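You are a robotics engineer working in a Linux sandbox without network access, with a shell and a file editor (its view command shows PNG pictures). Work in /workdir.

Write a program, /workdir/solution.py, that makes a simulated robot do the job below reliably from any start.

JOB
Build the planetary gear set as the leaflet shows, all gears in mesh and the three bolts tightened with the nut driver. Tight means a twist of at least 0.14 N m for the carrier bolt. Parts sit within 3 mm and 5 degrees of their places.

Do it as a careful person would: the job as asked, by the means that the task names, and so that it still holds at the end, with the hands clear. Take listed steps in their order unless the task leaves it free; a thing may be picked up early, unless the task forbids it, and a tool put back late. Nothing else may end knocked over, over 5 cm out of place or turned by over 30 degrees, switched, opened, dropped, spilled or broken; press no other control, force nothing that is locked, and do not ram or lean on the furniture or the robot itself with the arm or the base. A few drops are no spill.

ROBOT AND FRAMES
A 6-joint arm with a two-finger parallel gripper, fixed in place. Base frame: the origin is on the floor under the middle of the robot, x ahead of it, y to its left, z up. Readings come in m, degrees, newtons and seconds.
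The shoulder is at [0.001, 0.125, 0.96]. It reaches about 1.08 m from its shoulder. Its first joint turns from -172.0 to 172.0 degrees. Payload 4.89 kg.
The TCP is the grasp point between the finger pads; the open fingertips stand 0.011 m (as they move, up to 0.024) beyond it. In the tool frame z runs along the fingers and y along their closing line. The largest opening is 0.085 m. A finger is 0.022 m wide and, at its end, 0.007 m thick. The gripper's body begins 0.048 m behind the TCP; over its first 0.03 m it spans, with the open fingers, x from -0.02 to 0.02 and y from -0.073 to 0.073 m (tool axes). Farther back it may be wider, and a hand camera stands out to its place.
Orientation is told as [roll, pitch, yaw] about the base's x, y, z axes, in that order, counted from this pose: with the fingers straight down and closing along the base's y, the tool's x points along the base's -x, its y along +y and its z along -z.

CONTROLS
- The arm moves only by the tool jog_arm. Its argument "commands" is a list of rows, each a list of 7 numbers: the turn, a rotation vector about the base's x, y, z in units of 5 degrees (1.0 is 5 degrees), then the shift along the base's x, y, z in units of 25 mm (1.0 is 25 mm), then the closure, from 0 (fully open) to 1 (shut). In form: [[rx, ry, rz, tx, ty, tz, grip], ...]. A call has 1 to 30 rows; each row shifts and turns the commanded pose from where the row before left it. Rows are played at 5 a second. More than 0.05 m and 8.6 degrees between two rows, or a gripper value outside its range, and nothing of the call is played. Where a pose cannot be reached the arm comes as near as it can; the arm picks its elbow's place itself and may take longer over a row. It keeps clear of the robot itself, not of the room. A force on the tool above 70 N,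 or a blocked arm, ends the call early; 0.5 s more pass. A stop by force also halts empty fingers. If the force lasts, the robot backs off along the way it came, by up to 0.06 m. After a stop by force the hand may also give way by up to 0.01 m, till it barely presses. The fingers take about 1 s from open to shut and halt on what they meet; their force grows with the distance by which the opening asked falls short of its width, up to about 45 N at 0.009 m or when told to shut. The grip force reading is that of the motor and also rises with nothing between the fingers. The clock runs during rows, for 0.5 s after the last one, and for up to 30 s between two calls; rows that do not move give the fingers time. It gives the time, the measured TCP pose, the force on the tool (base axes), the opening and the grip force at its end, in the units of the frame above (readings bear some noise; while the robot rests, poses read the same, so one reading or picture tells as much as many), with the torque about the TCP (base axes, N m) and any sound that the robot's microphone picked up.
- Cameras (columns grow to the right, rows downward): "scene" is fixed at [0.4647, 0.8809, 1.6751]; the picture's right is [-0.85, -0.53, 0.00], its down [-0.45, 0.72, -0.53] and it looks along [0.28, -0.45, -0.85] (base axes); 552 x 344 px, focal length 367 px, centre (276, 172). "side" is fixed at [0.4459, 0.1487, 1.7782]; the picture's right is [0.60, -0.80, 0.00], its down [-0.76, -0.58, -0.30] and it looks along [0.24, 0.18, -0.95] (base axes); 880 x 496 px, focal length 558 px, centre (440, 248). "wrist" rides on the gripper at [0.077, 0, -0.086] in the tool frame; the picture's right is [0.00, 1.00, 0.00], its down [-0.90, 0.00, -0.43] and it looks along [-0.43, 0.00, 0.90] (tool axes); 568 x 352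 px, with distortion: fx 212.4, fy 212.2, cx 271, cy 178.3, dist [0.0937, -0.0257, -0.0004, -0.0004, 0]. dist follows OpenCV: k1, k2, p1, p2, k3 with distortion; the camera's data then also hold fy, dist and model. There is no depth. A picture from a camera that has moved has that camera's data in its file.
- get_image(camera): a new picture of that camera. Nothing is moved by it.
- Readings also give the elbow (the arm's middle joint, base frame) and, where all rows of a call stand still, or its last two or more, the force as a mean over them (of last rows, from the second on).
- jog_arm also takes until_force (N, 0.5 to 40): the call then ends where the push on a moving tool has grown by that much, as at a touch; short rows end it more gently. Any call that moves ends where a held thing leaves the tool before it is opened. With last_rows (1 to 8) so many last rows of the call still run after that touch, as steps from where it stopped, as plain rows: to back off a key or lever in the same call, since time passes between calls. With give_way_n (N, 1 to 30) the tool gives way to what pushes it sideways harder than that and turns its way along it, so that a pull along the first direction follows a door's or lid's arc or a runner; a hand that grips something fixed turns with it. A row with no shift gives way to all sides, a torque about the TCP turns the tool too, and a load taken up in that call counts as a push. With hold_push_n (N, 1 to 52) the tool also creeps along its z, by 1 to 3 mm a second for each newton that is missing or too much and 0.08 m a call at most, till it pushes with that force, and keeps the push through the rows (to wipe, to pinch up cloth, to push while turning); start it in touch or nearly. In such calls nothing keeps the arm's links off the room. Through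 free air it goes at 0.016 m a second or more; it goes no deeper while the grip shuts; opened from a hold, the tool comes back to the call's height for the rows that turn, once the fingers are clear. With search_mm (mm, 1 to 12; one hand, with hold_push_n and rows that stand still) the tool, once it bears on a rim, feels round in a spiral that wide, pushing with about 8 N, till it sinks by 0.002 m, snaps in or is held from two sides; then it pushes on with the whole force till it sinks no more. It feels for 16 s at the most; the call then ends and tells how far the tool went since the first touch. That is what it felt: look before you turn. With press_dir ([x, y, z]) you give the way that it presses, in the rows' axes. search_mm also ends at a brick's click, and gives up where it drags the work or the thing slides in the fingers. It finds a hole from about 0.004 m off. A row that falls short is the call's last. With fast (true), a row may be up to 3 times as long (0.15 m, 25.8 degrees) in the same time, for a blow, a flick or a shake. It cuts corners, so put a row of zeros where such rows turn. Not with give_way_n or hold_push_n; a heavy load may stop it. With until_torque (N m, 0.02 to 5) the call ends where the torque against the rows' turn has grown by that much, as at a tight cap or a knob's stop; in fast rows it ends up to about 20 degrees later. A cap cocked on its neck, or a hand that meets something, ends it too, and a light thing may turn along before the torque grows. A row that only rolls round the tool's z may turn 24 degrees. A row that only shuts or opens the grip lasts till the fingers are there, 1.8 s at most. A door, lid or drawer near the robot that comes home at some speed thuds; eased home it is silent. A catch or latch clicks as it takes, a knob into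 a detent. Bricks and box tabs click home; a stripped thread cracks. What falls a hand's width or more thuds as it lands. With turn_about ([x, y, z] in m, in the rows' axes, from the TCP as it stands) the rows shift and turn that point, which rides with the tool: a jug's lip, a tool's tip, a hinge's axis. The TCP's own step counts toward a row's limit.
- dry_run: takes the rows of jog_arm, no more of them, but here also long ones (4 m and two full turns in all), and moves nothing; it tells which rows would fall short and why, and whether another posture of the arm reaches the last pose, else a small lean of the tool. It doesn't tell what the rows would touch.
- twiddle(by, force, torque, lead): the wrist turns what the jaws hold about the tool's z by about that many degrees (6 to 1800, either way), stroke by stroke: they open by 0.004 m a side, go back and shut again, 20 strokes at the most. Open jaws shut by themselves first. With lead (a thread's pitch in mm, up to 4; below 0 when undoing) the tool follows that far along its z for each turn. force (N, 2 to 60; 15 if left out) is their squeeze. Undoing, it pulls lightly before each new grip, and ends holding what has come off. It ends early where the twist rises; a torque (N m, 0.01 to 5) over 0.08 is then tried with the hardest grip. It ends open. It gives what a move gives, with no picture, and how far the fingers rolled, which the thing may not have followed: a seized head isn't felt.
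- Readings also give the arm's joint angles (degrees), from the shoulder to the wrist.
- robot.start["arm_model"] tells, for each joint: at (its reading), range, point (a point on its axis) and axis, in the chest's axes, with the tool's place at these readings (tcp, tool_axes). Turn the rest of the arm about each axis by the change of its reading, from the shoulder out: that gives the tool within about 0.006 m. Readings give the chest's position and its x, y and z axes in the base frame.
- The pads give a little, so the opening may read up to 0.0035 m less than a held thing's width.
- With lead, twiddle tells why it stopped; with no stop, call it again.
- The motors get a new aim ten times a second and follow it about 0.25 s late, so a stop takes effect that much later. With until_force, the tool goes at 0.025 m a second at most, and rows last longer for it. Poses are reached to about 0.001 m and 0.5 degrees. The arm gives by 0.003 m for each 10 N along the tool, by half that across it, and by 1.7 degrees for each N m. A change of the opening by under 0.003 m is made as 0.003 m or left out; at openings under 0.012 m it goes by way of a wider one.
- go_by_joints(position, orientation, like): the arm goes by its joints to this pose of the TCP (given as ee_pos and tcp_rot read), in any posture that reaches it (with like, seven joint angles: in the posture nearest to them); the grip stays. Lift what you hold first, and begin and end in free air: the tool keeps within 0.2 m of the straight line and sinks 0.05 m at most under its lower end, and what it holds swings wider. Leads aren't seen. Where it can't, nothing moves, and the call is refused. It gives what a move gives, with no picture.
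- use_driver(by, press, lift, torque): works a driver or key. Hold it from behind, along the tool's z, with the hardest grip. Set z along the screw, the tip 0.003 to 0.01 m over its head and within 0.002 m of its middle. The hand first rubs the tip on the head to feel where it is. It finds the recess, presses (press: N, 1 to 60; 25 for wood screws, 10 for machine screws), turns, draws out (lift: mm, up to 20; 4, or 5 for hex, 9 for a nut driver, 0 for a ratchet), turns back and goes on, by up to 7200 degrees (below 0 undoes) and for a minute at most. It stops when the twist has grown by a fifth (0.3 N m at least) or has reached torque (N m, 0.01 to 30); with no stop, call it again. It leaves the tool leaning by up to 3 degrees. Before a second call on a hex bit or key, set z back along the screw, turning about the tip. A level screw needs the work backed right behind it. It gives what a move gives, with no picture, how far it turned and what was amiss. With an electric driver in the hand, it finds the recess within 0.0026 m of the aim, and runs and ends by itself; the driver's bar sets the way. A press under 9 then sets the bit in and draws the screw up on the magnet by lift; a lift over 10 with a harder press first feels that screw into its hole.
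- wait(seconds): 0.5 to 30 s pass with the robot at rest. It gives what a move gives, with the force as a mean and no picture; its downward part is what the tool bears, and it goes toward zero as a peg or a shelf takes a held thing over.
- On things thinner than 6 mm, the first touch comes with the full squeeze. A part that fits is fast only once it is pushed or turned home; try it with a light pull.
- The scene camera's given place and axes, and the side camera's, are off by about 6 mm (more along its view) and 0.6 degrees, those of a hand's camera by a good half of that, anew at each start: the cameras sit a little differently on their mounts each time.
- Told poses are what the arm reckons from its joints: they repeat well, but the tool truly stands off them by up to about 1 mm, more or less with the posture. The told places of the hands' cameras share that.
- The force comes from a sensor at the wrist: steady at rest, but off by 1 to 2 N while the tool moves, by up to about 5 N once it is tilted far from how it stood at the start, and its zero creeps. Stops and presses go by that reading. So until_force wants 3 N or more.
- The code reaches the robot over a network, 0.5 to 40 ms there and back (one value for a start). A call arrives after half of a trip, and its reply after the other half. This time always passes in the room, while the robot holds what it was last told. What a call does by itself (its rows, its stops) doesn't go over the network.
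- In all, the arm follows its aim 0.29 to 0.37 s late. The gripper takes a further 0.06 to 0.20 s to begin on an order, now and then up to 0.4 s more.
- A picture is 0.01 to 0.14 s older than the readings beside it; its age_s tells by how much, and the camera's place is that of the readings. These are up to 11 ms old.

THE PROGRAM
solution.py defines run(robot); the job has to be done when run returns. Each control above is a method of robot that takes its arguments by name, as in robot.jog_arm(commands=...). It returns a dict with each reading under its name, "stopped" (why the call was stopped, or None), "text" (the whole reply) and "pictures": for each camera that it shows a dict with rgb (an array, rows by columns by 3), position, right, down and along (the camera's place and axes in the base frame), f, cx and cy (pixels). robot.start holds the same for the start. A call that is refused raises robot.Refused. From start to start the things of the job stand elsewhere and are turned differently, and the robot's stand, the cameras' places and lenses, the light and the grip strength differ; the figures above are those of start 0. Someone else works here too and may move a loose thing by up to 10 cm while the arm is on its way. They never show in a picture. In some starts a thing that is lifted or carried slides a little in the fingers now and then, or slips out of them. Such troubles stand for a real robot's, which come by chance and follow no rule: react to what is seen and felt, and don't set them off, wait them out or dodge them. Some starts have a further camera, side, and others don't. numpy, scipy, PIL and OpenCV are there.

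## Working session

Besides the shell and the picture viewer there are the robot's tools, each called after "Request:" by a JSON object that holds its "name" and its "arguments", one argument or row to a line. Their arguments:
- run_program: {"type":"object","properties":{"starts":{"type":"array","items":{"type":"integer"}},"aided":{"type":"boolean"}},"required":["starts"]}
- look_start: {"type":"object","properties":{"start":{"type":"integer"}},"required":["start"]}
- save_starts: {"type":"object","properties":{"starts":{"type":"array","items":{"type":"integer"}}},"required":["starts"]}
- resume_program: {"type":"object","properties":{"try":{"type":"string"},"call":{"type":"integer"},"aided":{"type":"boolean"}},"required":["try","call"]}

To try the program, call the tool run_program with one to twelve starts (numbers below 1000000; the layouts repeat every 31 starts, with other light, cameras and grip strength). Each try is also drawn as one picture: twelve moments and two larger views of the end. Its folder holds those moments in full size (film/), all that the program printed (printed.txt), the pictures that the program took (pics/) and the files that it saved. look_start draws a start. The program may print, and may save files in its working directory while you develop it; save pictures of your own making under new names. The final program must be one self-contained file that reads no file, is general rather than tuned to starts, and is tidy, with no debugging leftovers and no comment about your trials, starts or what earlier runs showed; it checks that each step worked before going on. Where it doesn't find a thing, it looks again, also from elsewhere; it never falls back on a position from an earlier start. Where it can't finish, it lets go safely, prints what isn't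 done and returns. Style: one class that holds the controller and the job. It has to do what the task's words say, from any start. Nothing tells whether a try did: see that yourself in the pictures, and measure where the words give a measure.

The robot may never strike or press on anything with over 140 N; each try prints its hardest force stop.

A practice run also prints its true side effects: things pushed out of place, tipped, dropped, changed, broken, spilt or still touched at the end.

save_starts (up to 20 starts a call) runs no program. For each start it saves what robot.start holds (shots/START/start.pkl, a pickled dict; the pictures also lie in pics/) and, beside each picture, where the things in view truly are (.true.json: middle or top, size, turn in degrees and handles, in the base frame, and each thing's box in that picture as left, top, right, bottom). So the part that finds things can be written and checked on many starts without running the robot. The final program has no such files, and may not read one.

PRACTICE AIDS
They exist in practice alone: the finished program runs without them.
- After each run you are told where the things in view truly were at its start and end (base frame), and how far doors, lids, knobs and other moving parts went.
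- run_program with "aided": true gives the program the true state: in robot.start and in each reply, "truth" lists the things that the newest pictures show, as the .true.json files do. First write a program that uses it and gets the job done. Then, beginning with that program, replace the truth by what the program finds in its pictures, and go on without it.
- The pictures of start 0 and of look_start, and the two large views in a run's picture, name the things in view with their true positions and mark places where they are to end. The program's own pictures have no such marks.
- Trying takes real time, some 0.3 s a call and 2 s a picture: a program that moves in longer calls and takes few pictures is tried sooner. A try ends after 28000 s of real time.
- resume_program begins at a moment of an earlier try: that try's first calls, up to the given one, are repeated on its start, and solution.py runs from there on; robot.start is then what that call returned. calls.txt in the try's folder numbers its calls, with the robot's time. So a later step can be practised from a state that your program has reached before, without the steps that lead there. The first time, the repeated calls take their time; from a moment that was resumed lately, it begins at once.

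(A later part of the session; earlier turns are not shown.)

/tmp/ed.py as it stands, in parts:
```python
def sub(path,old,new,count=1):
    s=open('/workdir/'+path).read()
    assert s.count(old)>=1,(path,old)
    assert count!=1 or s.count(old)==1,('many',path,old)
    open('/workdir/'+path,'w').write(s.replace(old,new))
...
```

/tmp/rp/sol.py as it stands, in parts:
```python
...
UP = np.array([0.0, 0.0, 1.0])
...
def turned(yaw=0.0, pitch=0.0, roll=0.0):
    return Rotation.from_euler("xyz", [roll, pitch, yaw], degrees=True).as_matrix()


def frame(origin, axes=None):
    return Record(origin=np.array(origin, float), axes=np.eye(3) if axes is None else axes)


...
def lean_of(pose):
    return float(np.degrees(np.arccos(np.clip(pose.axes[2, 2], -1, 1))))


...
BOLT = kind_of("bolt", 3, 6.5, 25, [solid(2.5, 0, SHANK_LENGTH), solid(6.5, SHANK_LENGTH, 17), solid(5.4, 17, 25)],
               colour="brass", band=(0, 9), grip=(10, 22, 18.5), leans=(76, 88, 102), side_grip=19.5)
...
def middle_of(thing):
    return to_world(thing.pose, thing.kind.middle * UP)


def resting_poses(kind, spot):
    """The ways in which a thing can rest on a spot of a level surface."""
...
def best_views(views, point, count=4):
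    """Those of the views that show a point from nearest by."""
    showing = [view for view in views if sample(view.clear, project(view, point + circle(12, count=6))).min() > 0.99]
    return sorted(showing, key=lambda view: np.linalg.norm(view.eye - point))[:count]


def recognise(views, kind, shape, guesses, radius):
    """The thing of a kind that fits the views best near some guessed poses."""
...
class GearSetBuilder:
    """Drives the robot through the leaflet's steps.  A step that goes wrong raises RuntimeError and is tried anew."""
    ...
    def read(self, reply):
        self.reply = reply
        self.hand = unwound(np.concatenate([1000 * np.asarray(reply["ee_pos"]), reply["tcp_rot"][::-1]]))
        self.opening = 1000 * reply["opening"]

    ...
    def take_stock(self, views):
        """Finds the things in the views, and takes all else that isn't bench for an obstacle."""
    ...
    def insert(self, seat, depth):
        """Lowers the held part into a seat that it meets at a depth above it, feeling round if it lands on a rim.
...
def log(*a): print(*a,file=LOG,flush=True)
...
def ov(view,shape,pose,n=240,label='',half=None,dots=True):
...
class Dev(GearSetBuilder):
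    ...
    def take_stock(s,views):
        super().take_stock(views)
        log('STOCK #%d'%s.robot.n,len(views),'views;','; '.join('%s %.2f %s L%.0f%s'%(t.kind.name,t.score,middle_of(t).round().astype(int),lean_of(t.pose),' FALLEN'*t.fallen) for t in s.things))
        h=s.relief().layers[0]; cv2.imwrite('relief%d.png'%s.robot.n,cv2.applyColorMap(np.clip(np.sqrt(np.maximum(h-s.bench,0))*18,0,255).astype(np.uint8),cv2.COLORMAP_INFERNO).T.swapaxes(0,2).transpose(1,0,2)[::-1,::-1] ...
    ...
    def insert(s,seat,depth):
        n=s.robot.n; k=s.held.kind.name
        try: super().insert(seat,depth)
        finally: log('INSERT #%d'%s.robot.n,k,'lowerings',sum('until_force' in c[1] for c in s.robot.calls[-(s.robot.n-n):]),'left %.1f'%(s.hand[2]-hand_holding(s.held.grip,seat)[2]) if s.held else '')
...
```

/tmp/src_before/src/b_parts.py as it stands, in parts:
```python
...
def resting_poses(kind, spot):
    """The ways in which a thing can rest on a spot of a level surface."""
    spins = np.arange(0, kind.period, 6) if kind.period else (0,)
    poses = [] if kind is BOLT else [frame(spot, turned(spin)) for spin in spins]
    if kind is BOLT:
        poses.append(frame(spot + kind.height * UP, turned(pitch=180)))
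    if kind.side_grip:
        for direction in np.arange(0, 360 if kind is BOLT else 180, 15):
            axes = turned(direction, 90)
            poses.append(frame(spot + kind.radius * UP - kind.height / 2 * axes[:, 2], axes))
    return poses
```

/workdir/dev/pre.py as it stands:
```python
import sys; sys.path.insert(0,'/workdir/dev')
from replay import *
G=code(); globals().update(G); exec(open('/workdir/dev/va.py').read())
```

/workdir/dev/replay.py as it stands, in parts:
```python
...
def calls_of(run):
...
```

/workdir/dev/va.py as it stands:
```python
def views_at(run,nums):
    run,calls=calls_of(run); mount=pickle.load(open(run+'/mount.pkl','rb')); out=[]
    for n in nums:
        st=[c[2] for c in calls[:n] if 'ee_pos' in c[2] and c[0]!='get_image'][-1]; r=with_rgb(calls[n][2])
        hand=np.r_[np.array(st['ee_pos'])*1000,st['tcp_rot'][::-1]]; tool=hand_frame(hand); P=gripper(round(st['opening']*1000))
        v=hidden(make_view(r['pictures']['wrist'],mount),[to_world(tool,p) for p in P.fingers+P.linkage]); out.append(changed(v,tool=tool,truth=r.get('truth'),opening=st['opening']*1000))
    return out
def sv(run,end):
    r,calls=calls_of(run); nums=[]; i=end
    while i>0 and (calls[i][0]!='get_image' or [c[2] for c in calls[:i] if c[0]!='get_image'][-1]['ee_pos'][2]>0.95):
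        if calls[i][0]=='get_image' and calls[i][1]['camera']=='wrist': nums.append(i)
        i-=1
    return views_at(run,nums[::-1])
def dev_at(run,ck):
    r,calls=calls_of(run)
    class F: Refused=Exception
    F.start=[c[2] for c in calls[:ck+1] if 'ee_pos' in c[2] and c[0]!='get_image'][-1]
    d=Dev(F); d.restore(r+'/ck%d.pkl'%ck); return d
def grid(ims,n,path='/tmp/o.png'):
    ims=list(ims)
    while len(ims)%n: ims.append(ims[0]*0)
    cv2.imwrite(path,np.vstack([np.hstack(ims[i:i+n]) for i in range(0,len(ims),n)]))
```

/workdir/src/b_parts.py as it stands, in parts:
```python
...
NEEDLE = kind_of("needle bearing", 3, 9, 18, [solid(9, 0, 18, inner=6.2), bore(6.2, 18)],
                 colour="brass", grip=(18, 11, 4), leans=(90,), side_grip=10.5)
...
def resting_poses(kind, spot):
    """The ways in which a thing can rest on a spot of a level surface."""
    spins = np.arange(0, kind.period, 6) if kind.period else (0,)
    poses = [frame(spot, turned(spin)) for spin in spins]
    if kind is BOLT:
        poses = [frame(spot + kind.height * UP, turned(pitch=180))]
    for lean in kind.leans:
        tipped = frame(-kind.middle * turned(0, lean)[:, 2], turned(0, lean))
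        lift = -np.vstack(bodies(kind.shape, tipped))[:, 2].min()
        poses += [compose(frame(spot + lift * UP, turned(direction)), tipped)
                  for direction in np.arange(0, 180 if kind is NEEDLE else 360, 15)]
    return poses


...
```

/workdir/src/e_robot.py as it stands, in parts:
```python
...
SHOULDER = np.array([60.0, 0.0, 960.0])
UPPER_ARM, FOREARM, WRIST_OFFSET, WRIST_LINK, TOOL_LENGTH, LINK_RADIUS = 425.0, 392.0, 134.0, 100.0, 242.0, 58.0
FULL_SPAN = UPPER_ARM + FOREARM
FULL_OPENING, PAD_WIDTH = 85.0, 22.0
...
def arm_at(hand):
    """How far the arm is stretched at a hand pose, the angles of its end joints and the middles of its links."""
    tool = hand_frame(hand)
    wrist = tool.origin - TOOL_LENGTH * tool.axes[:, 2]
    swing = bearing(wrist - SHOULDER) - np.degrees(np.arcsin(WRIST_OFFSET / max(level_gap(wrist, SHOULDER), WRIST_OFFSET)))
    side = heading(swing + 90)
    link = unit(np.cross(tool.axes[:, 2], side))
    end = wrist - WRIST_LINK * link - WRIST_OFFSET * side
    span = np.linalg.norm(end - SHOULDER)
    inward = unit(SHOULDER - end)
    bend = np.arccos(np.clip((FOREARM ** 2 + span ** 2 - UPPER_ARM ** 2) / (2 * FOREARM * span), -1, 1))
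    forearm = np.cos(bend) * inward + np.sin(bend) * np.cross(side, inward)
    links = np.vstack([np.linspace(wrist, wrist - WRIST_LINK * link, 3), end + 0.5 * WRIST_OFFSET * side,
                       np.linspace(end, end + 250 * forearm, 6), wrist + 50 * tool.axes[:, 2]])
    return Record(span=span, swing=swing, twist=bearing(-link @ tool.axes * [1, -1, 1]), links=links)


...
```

```bash
cd /workdir && cat src/c_vision.py; cat dev/va.py
```

```text
# ---------------------------------------------------------------- pictures

def project(view, points):
    """Pixel positions of points of the base frame."""
    local = (points - view.eye) @ view.axes.T
    depth = np.maximum(local[..., 2], 1.0)
    x, y = local[..., 0] / depth, local[..., 1] / depth
    k1, k2, p1, p2, k3 = view.dist
    r2 = np.minimum(x * x + y * y, 3.0)
    gain = 1 + r2 * (k1 + r2 * (k2 + r2 * k3))
    u = x * gain + 2 * p1 * x * y + p2 * (r2 + 2 * x * x)
    v = y * gain + 2 * p2 * x * y + p1 * (r2 + 2 * y * y)
    return np.stack([view.cx + view.fx * u, view.cy + view.fy * v], axis=-1)


def sample(image, pixels, outside=0.0):
    """Interpolated values of an image at pixel positions."""
    where = [pixels[..., 1], pixels[..., 0]]
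    if image.ndim == 2:
        return ndimage.map_coordinates(image, where, order=1, cval=outside)
    return np.stack([sample(image[..., k], pixels, outside) for k in range(image.shape[2])], axis=-1)


def mounted(view, mount):
    """A view whose camera stands at its told place, corrected by the mount's shift and turn."""
    return changed(view, eye=view.told.origin + mount[:3] @ view.told.axes,
                   axes=Rotation.from_rotvec(mount[3:], degrees=True).as_matrix() @ view.told.axes)


def edges_of(image):
    """An image with its grain and a field whose complex values hold twice the angle of its edges."""
    slope = (cv2.Sobel(image, cv2.CV_32F, 1, 0) + 1j * cv2.Sobel(image, cv2.CV_32F, 0, 1)) / 8
    power = (np.abs(slope) ** 2).sum(axis=2)
    grain = float(np.sqrt(np.median(power))) + 0.3
    field = (slope ** 2).sum(axis=2) / (power + (2.5 * grain) ** 2)
    return dict(image=image, grain=grain, edges=field.astype(np.complex64))


def make_view(picture, mount):
    """A picture with its camera, its colour ratios against the green bench and its edges."""
    left, _, right = np.linalg.svd([picture["right"], picture["down"], picture["along"]])
    image = cv2.GaussianBlur(picture["rgb"].astype(np.float32), (0, 0), 0.7)
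    logs = np.log(image + 8)
    red, blue, light = logs[..., 0] - logs[..., 1], logs[..., 2] - logs[..., 1], logs.mean(axis=2)
    green = (red < -0.08) & (blue < 0) & (red + blue < -0.25)
    red, blue = (ratio - (np.median(ratio[green]) if green.any() else -0.25) for ratio in (red, blue))
    view = Record(
        told=frame(1000 * np.asarray(picture["position"]), left @ right),
        fx=picture["f"], fy=picture.get("fy", picture["f"]), cx=picture["cx"], cy=picture["cy"],
        dist=picture.get("dist", np.zeros(5)), red=red, blue=blue, light=light,
        clear=np.pad(np.ones((len(red) - 4, len(red[0]) - 4), np.float32), 2), **edges_of(image))
    return mounted(view, mount)


def suited(views, kind):
    """The views with the edges that show a kind best: brass shows by its hue, and shadows have none."""
    if kind.colour != "brass":
        return views
    return [changed(view, **edges_of(np.dstack([25 * view.light, 100 * view.red, 60 * view.blue]))) for view in views]


def hidden(view, solids):
    """A copy of a view in which the outlines of these convex point sets count as unseen."""
    clear = view.clear.copy()
    for points in solids:
        hull = cv2.convexHull(np.clip(project(view, points), -4000, 4000).round().astype(np.int32))
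        cv2.fillConvexPoly(clear, hull, 0.0)
        cv2.polylines(clear, [hull], True, 0.0, 2)
    return changed(view, clear=clear)


def covered(points, eye, shape):
    """Which points the round pieces of a shape hide from an eye, all in the shape's frame."""
    hides = np.zeros(len(points), bool)
    rays = eye - points
    climbs = np.where(np.abs(rays[:, 2]) < 1e-6, 1e-6, rays[:, 2])
    for piece in shape:
        if piece.bottom is None or piece.radius is None:
            continue
        ends = (np.array([[piece.bottom + 0.3], [piece.top - 0.3]]) - points[:, 2]) / climbs
        enter, leave = np.clip(np.sort(ends, axis=0), 0, 1)
        starts, runs = (points - piece.middle)[:, :2], rays[:, :2]
        closest = np.clip(-(starts * runs).sum(axis=1) / ((runs ** 2).sum(axis=1) + 1e-9), enter, leave)
        near, first, last = (np.linalg.norm(starts + share[:, None] * runs, axis=1) for share in (closest, enter, leave))
        hides |= (leave > enter) & (near < piece.radius - 0.4) & (np.maximum(first, last) > piece.inner + 0.4)
    return hides


def outline(shape, pose, view):
    """The visible edges of a shape: points in its own frame, their pixels and their outward directions."""
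    eye = (view.eye - pose.origin) @ pose.axes
    rows = []
    for piece in (piece for piece in shape if piece.weight > 0):
        walled = piece.bottom is not None and piece.radius is not None
        for z, facing in ((piece.top, 1), (piece.bottom, -1))[:1 + walled]:
            points = piece.rim + z * UP
            face_seen = facing * (eye[2] - z) > 0
            wall_seen = ((eye - points) * piece.normals).sum(axis=1) > 0
            weights = np.where(wall_seen != face_seen, 1.0, 0.5 * face_seen) if walled else np.full(len(points), face_seen)
            rows.append((points, np.cross(UP, piece.normals), piece.normals,
                         np.full(len(points), piece.dark), weights * piece.weight))
        if walled:
            heights = np.arange(piece.bottom + 0.5, piece.top, 0.8)[:, None] * UP
            for side in np.outer([1, -1], unit(np.cross(UP, eye - piece.middle))):
                count = len(heights)
                rows.append((piece.middle + piece.radius * side + heights, np.tile(UP, (count, 1)),
                             np.tile(side, (count, 1)), np.zeros(count, bool), np.full(count, piece.weight)))
    columns = [np.concatenate(column) for column in zip(*rows)]
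    keep = (columns[-1] > 0) & ~covered(columns[0], eye, shape)
    points, tangents, normals, dark, weights = (column[keep] for column in columns)
    pixels, ahead, outward = project(view, to_world(pose, [points, points + 0.1 * tangents, points + 0.1 * normals]))
    across = unit(ahead - pixels)[:, ::-1] * [1, -1]
    across *= np.where((across * (outward - pixels)).sum(axis=1) < 0, -1, 1)[:, None]
    return Record(points=points, pixels=pixels, across=across, dark=dark, weights=weights)


def agreement(view, pixels, across, weights):
    """Mean agreement, from -1 to 1, of the picture's edges with model edges at these pixels."""
    height, width = view.clear.shape
    columns = np.clip(pixels[..., 0].round().astype(int), 0, width - 1)
    rows = np.clip(pixels[..., 1].round().astype(int), 0, height - 1)
    seen = view.clear[rows, columns] * weights
    match = (view.edges[rows, columns] * (across[:, 0] - 1j * across[:, 1]) ** 2).real
    return (match * seen).sum(axis=-1) / np.maximum(seen.sum(axis=-1), 0.35 * weights.sum() + 1e-9)


def search(views, shape, guesses, radius, step=1.0):
    """The best of these poses, each shifted level by up to radius."""
    ticks = np.arange(-int(radius / step), int(radius / step) + 1) * step
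    shifts = corners(ticks, ticks, (0,))
    shifts = shifts[np.linalg.norm(shifts, axis=1) <= radius]
    scores = np.zeros((len(guesses), len(shifts)))
    for (row, pose), view in itertools.product(enumerate(guesses), views):
        edges = outline(shape, pose, view)
        pixels = project(view, to_world(pose, edges.points) + shifts[:, None])
        scores[row] += agreement(view, pixels, edges.across, edges.weights)
    row, column = np.unravel_index(scores.argmax(), scores.shape)
    return frame(guesses[row].origin + shifts[column], guesses[row].axes)


def nearest_edges(view, edges, reach):
    """For each model point, the place of the picture's edge across it, and a weight."""
    ticks = np.arange(-reach - 1, reach + 1.01, 0.25)
    lines = edges.pixels[:, None] + ticks[:, None] * edges.across[:, None]
    profile = sample(view.image, lines)
    steps, ticks = profile[:, 6:] - profile[:, :-6], ticks[3:-3]
    strength = np.linalg.norm(steps, axis=2) * (~edges.dark[:, None] | (steps.sum(axis=2) > 0))
    peaks = (strength[:, 1:-1] >= strength[:, :-2]) & (strength[:, 1:-1] > strength[:, 2:])
    merit = peaks * strength[:, 1:-1] * np.exp(-0.5 * (ticks[1:-1] / (0.6 * reach)) ** 2)
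    rows, best = np.arange(len(merit)), merit.argmax(axis=1) + 1
    before, peak, after = (strength[rows, best + k] for k in (-1, 0, 1))
    offsets = ticks[best] + 0.125 * (before - after) / np.minimum(before - 2 * peak + after, -1e-6)
    usable = (merit.max(axis=1) > 0) & (sample(view.clear, lines).min(axis=1) > 0.99)
    weights = usable * edges.weights * np.clip(peak / (6 * view.grain) - 0.3, 0, 1)
    return edges.pixels + (usable * offsets)[:, None] * edges.across, weights


def score_of(views, shape, pose):
    """How well a shape fits some views, each of which counts by the share of the outline that it shows."""
    pairs = [(view, outline(shape, pose, view)) for view in views]
    return float(np.average([agreement(view, edges.pixels, edges.across, edges.weights) for view, edges in pairs],
                            weights=[0.01 + (sample(view.clear, edges.pixels) @ edges.weights) / (edges.weights.sum() + 1e-9)
                                     for view, edges in pairs]))


def refine(views, shape, pose, slack, pivot=None):
    """Fits a shape to the edges in some views.

    slack says how far the pose may be off: along x, y, z and about x, y, z.
    """
    def posed(change):
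        return nudged(pose, change * slack, pivot)

    def misses(change):
        moved = posed(change)
        return np.concatenate([((project(view, to_world(moved, edges.points)) - places) * edges.across).sum(axis=1)
                               for view, edges, (places, _) in zip(views, outlines, matches)])

    change = np.zeros(6)
    for reach in (2.5, 2.0, 1.5, 1.5):
        outlines = [outline(shape, posed(change), view) for view in views]
        matches = [nearest_edges(view, edges, reach) for view, edges in zip(views, outlines)]
        trust = np.concatenate([weights for _, weights in matches])
        errors = misses(change)
        slopes = np.stack([(misses(change + 0.01 * row) - errors) / 0.01 for row in np.eye(6)], axis=1)
        step = np.zeros(6)
        for _ in range(4):
            weighted = slopes.T * trust / (1 + ((errors + slopes @ step) / (0.25 * reach)) ** 2)
            step = -np.linalg.solve(weighted @ slopes + np.eye(6), weighted @ errors + change)
        change += step
    return posed(change)


def fit_mount(views, poses, marks):
    """The camera's true mount and a part's pose, from the poses at which it appears in several views."""
    pixels = [project(view, to_world(pose, marks)) for view, pose in zip(views, poses)]
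    level = frame(poses[0].origin, turned(spin_of(poses[0])))
    slack = np.array([8, 8, 8, 0.05, 0.05, 5, 4, 4, 5, 0.4, 0.4, 0.4])

    def misses(change):
        points = to_world(nudged(level, (change * slack)[:6]), marks)
        errors = [project(mounted(view, (change * slack)[6:]), points) - seen for view, seen in zip(views, pixels)]
        return np.concatenate([np.ravel(errors) / 0.5, change])

    change = optimize.least_squares(misses, np.zeros(12), loss="soft_l1").x * slack
    return change[6:], nudged(level, change[:6])


def tooth_phase(views, pose, teeth):
    """The angle of a gear's teeth about its axis, in its own frame, and how clearly they show."""
    angles = np.arange(720) * 0.5
    span = len(angles) // teeth.count
    total, seen = 0j, 1.0
    for view, radius in itertools.product(views, teeth.radii):
        pixels = project(view, to_world(pose, circle(radius, teeth.z, len(angles))))
        clear = ndimage.minimum_filter1d(sample(view.clear, pixels) > 0.99, span, mode="wrap")
        values = sample(view.light, pixels) + 1.5 * sample(view.red, pixels)
        values -= ndimage.uniform_filter1d(values, span, mode="wrap")
        total += (clear * values * np.exp(1j * np.radians(teeth.count * angles))).sum()
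        seen += clear.sum()
    return np.degrees(np.angle(total)) / teeth.count, abs(total) / seen
def views_at(run,nums):
    run,calls=calls_of(run); mount=pickle.load(open(run+'/mount.pkl','rb')); out=[]
    for n in nums:
        st=[c[2] for c in calls[:n] if 'ee_pos' in c[2] and c[0]!='get_image'][-1]; r=with_rgb(calls[n][2])
        hand=np.r_[np.array(st['ee_pos'])*1000,st['tcp_rot'][::-1]]; tool=hand_frame(hand); P=gripper(round(st['opening']*1000))
        v=hidden(make_view(r['pictures']['wrist'],mount),[to_world(tool,p) for p in P.fingers+P.linkage]); out.append(changed(v,tool=tool,truth=r.get('truth'),opening=st['opening']*1000))
    return out
def sv(run,end):
    r,calls=calls_of(run); nums=[]; i=end
    while i>0 and (calls[i][0]!='get_image' or [c[2] for c in calls[:i] if c[0]!='get_image'][-1]['ee_pos'][2]>0.95):
        if calls[i][0]=='get_image' and calls[i][1]['camera']=='wrist': nums.append(i)
        i-=1
    return views_at(run,nums[::-1])
def dev_at(run,ck):
    r,calls=calls_of(run)
    class F: Refused=Exception
    F.start=[c[2] for c in calls[:ck+1] if 'ee_pos' in c[2] and c[0]!='get_image'][-1]
    d=Dev(F); d.restore(r+'/ck%d.pkl'%ck); return d
def grid(ims,n,path='/tmp/o.png'):
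    ims=list(ims)
    while len(ims)%n: ims.append(ims[0]*0)
    cv2.imwrite(path,np.vstack([np.hstack(ims[i:i+n]) for i in range(0,len(ims),n)]))
```

```bash
cd /workdir && cat > /tmp/a.py <<'E'
exec(open('/workdir/dev/pre.py').read())
np.set_printoptions(precision=2,suppress=True,linewidth=200)
ims=[]
for end in (433,594,629):
    V=sv('029_start23',end)
    spot=np.array([595.5,564,748.5])
    B=best_views(V,spot)
    t=recognise(B,BOLT,BOLT.shape,resting_poses(BOLT,spot)[:1],8)
    print(end,len(V),t.score,middle_of(t))
    for v in B:
        ims.append(ov(v,BOLT.shape,t.pose,half=60,dots=False,n=300))
V=views_at('029_start23',[791,793]) if 0 else []
grid(ims,4)
run,C=calls_of('029_start23')
print([i for i in range(788,800) if C[i][0]=='get_image'])
E
python3 /tmp/a.py
```

```text
433 17 0.15996245152893485 [600.74 559.37 762.17]
594 17 0.21332483087967657 [596.65 564.86 760.89]
629 33 0.2698082386035149 [597.76 563.49 762.23]
[788, 791, 793]
```

View /tmp/o.png

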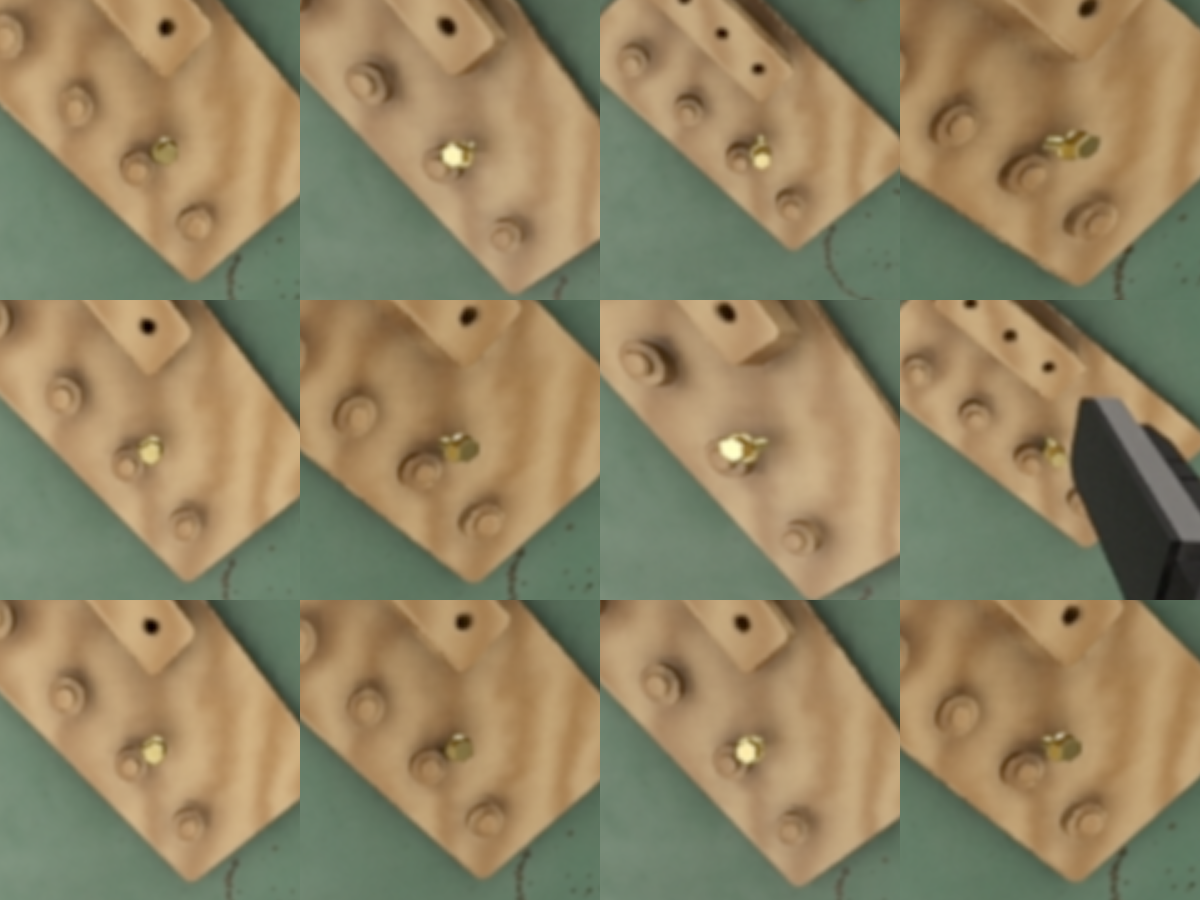

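```bash
cd /workdir && python3 - <<'E'
import sys; sys.path.insert(0,'dev')
from ed import *
sub('src/b_parts.py','        poses = [frame(spot + kind.height * UP, turned(pitch=180))]','        poses.append(frame(spot + kind.height * UP, turned(pitch=180)))')
sub('src/e_robot.py','''    links = np.vstack([np.linspace(wrist, wrist - WRIST_LINK * link, 3), end + 0.5 * WRIST_OFFSET * side,
                       np.linspace(end, end + 250 * forearm, 6), wrist + 50 * tool.axes[:, 2]])''','''    links = np.vstack([wrist - np.outer([0, 0.5 * WRIST_LINK, WRIST_LINK, WRIST_LINK + HOUSING], link),
                       wrist + np.outer([50, -HOUSING], tool.axes[:, 2]),
                       end + np.outer([0.5 * WRIST_OFFSET, -HOUSING], side), np.linspace(end, end + 250 * forearm, 6)])''')
sub('src/e_robot.py','''UPPER_ARM, FOREARM, WRIST_OFFSET, WRIST_LINK, TOOL_LENGTH, LINK_RADIUS = 425.0, 392.0, 134.0, 100.0, 242.0, 58.0
''','''UPPER_ARM, FOREARM, WRIST_OFFSET, WRIST_LINK, TOOL_LENGTH = 425.0, 392.0, 134.0, 100.0, 242.0
LINK_RADIUS, HOUSING = 58.0, 30.0
''')
E
cat > /tmp/a.py <<'E'
exec(open('/workdir/dev/pre.py').read())
import re,glob
np.set_printoptions(precision=2,suppress=True,linewidth=200)
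for run,ck,end in (('029_start23',None,433),('029_start23',None,594),('029_start23',None,666),('029_start23',None,749),('029_start17',None,None),('029_start22',None,None),('029_start6',None,None)):
    r,C=calls_of(run); L=open(r+'/log.txt').read()
    ends=[end] if end else [int(x) for x in re.findall(r'STOCK #(\d+)',L)][2:]
    cks=[int(x) for x in re.findall(r'^CK (\d+)',L,re.M)]
    for end in ends:
        d=dev_at(run,max(c for c in cks if c<end)); V=sv(run,end)[-17:]
        d.things=[t for t in d.things if t.kind.colour!='brass']; d.held=None
        GearSetBuilder.take_stock(d,V)
        print(run,end,len(V),'need',[(k.name,k.count-sum(p.kind is k for p in d.fitted)) for k in (NEEDLE,BOLT)],'; '.join('%s %.2f %s L%.0f'%(t.kind.name[:4],t.score,middle_of(t).round().astype(int),lean_of(t.pose)) for t in d.things if t.kind.colour=='brass'),flush=True)
E
time python3 /tmp/a.py
```

```text
029_start23 433 17 need [('needle bearing', 0), ('bolt', 3)] bolt 0.57 [816 251 746] L82; bolt 0.53 [475 526 747] L80; bolt 0.46 [596 564 760] L0; bolt 0.32 [533 459 751] L89; bolt 0.28 [533 491 753] L83
029_start23 594 17 need [('needle bearing', 0), ('bolt', 1)] bolt 0.50 [594 563 761] L0; bolt 0.31 [532 458 751] L83; bolt 0.25 [533 504 755] L110
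029_start23 666 17 need [('needle bearing', 0), ('bolt', 1)] bolt 0.50 [595 563 761] L0; bolt 0.39 [533 454 753] L75; bolt 0.27 [532 498 756] L102
029_start23 749 17 need [('needle bearing', 0), ('bolt', 1)] bolt 0.50 [595 564 761] L0; bolt 0.32 [531 459 751] L85; bolt 0.25 [1104  108  742] L98
029_start17 431 14 need [('needle bearing', 0), ('bolt', 2)] bolt 0.47 [545 569 746] L78; bolt 0.46 [872 420 745] L83; bolt 0.36 [569 622 750] L82; bolt 0.36 [570 609 751] L81
029_start17 668 14 need [('needle bearing', 0), ('bolt', 0)] 
029_start22 176 15 need [('needle bearing', 2), ('bolt', 3)] need 0.85 [497 446 750] L0; need 0.79 [740 527 750] L0; bolt 0.52 [527 727 747] L96; bolt 0.51 [697 487 746] L74; bolt 0.47 [519 371 747] L82; need 0.29 [643 615 758] L92; bolt 0.28 [633 746 745] L78; need 0.27 [1104  326  749] L87
029_start22 608 14 need [('needle bearing', 0), ('bolt', 0)] 
029_start6 167 15 need [('needle bearing', 3), ('bolt', 3)] need 0.80 [ 652 -181  749] L0; need 0.79 [ 700 -446  749] L0; need 0.78 [ 738 -465  749] L0; bolt 0.47 [ 653 -501  746] L77; bolt 0.46 [ 786 -401  747] L91; bolt 0.41 [ 701 -541  745] L93; bolt 0.34 [ 596 -314  752] L77; bolt 0.31 [ 567 -337  760] L0
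029_start6 682 15 need [('needle bearing', 0), ('bolt', 0)] 
029_start6 745 14 need [('needle bearing', 0), ('bolt', 0)] 
real	3m44.556s
user	3m43.906s
sys	0m1.701s
```

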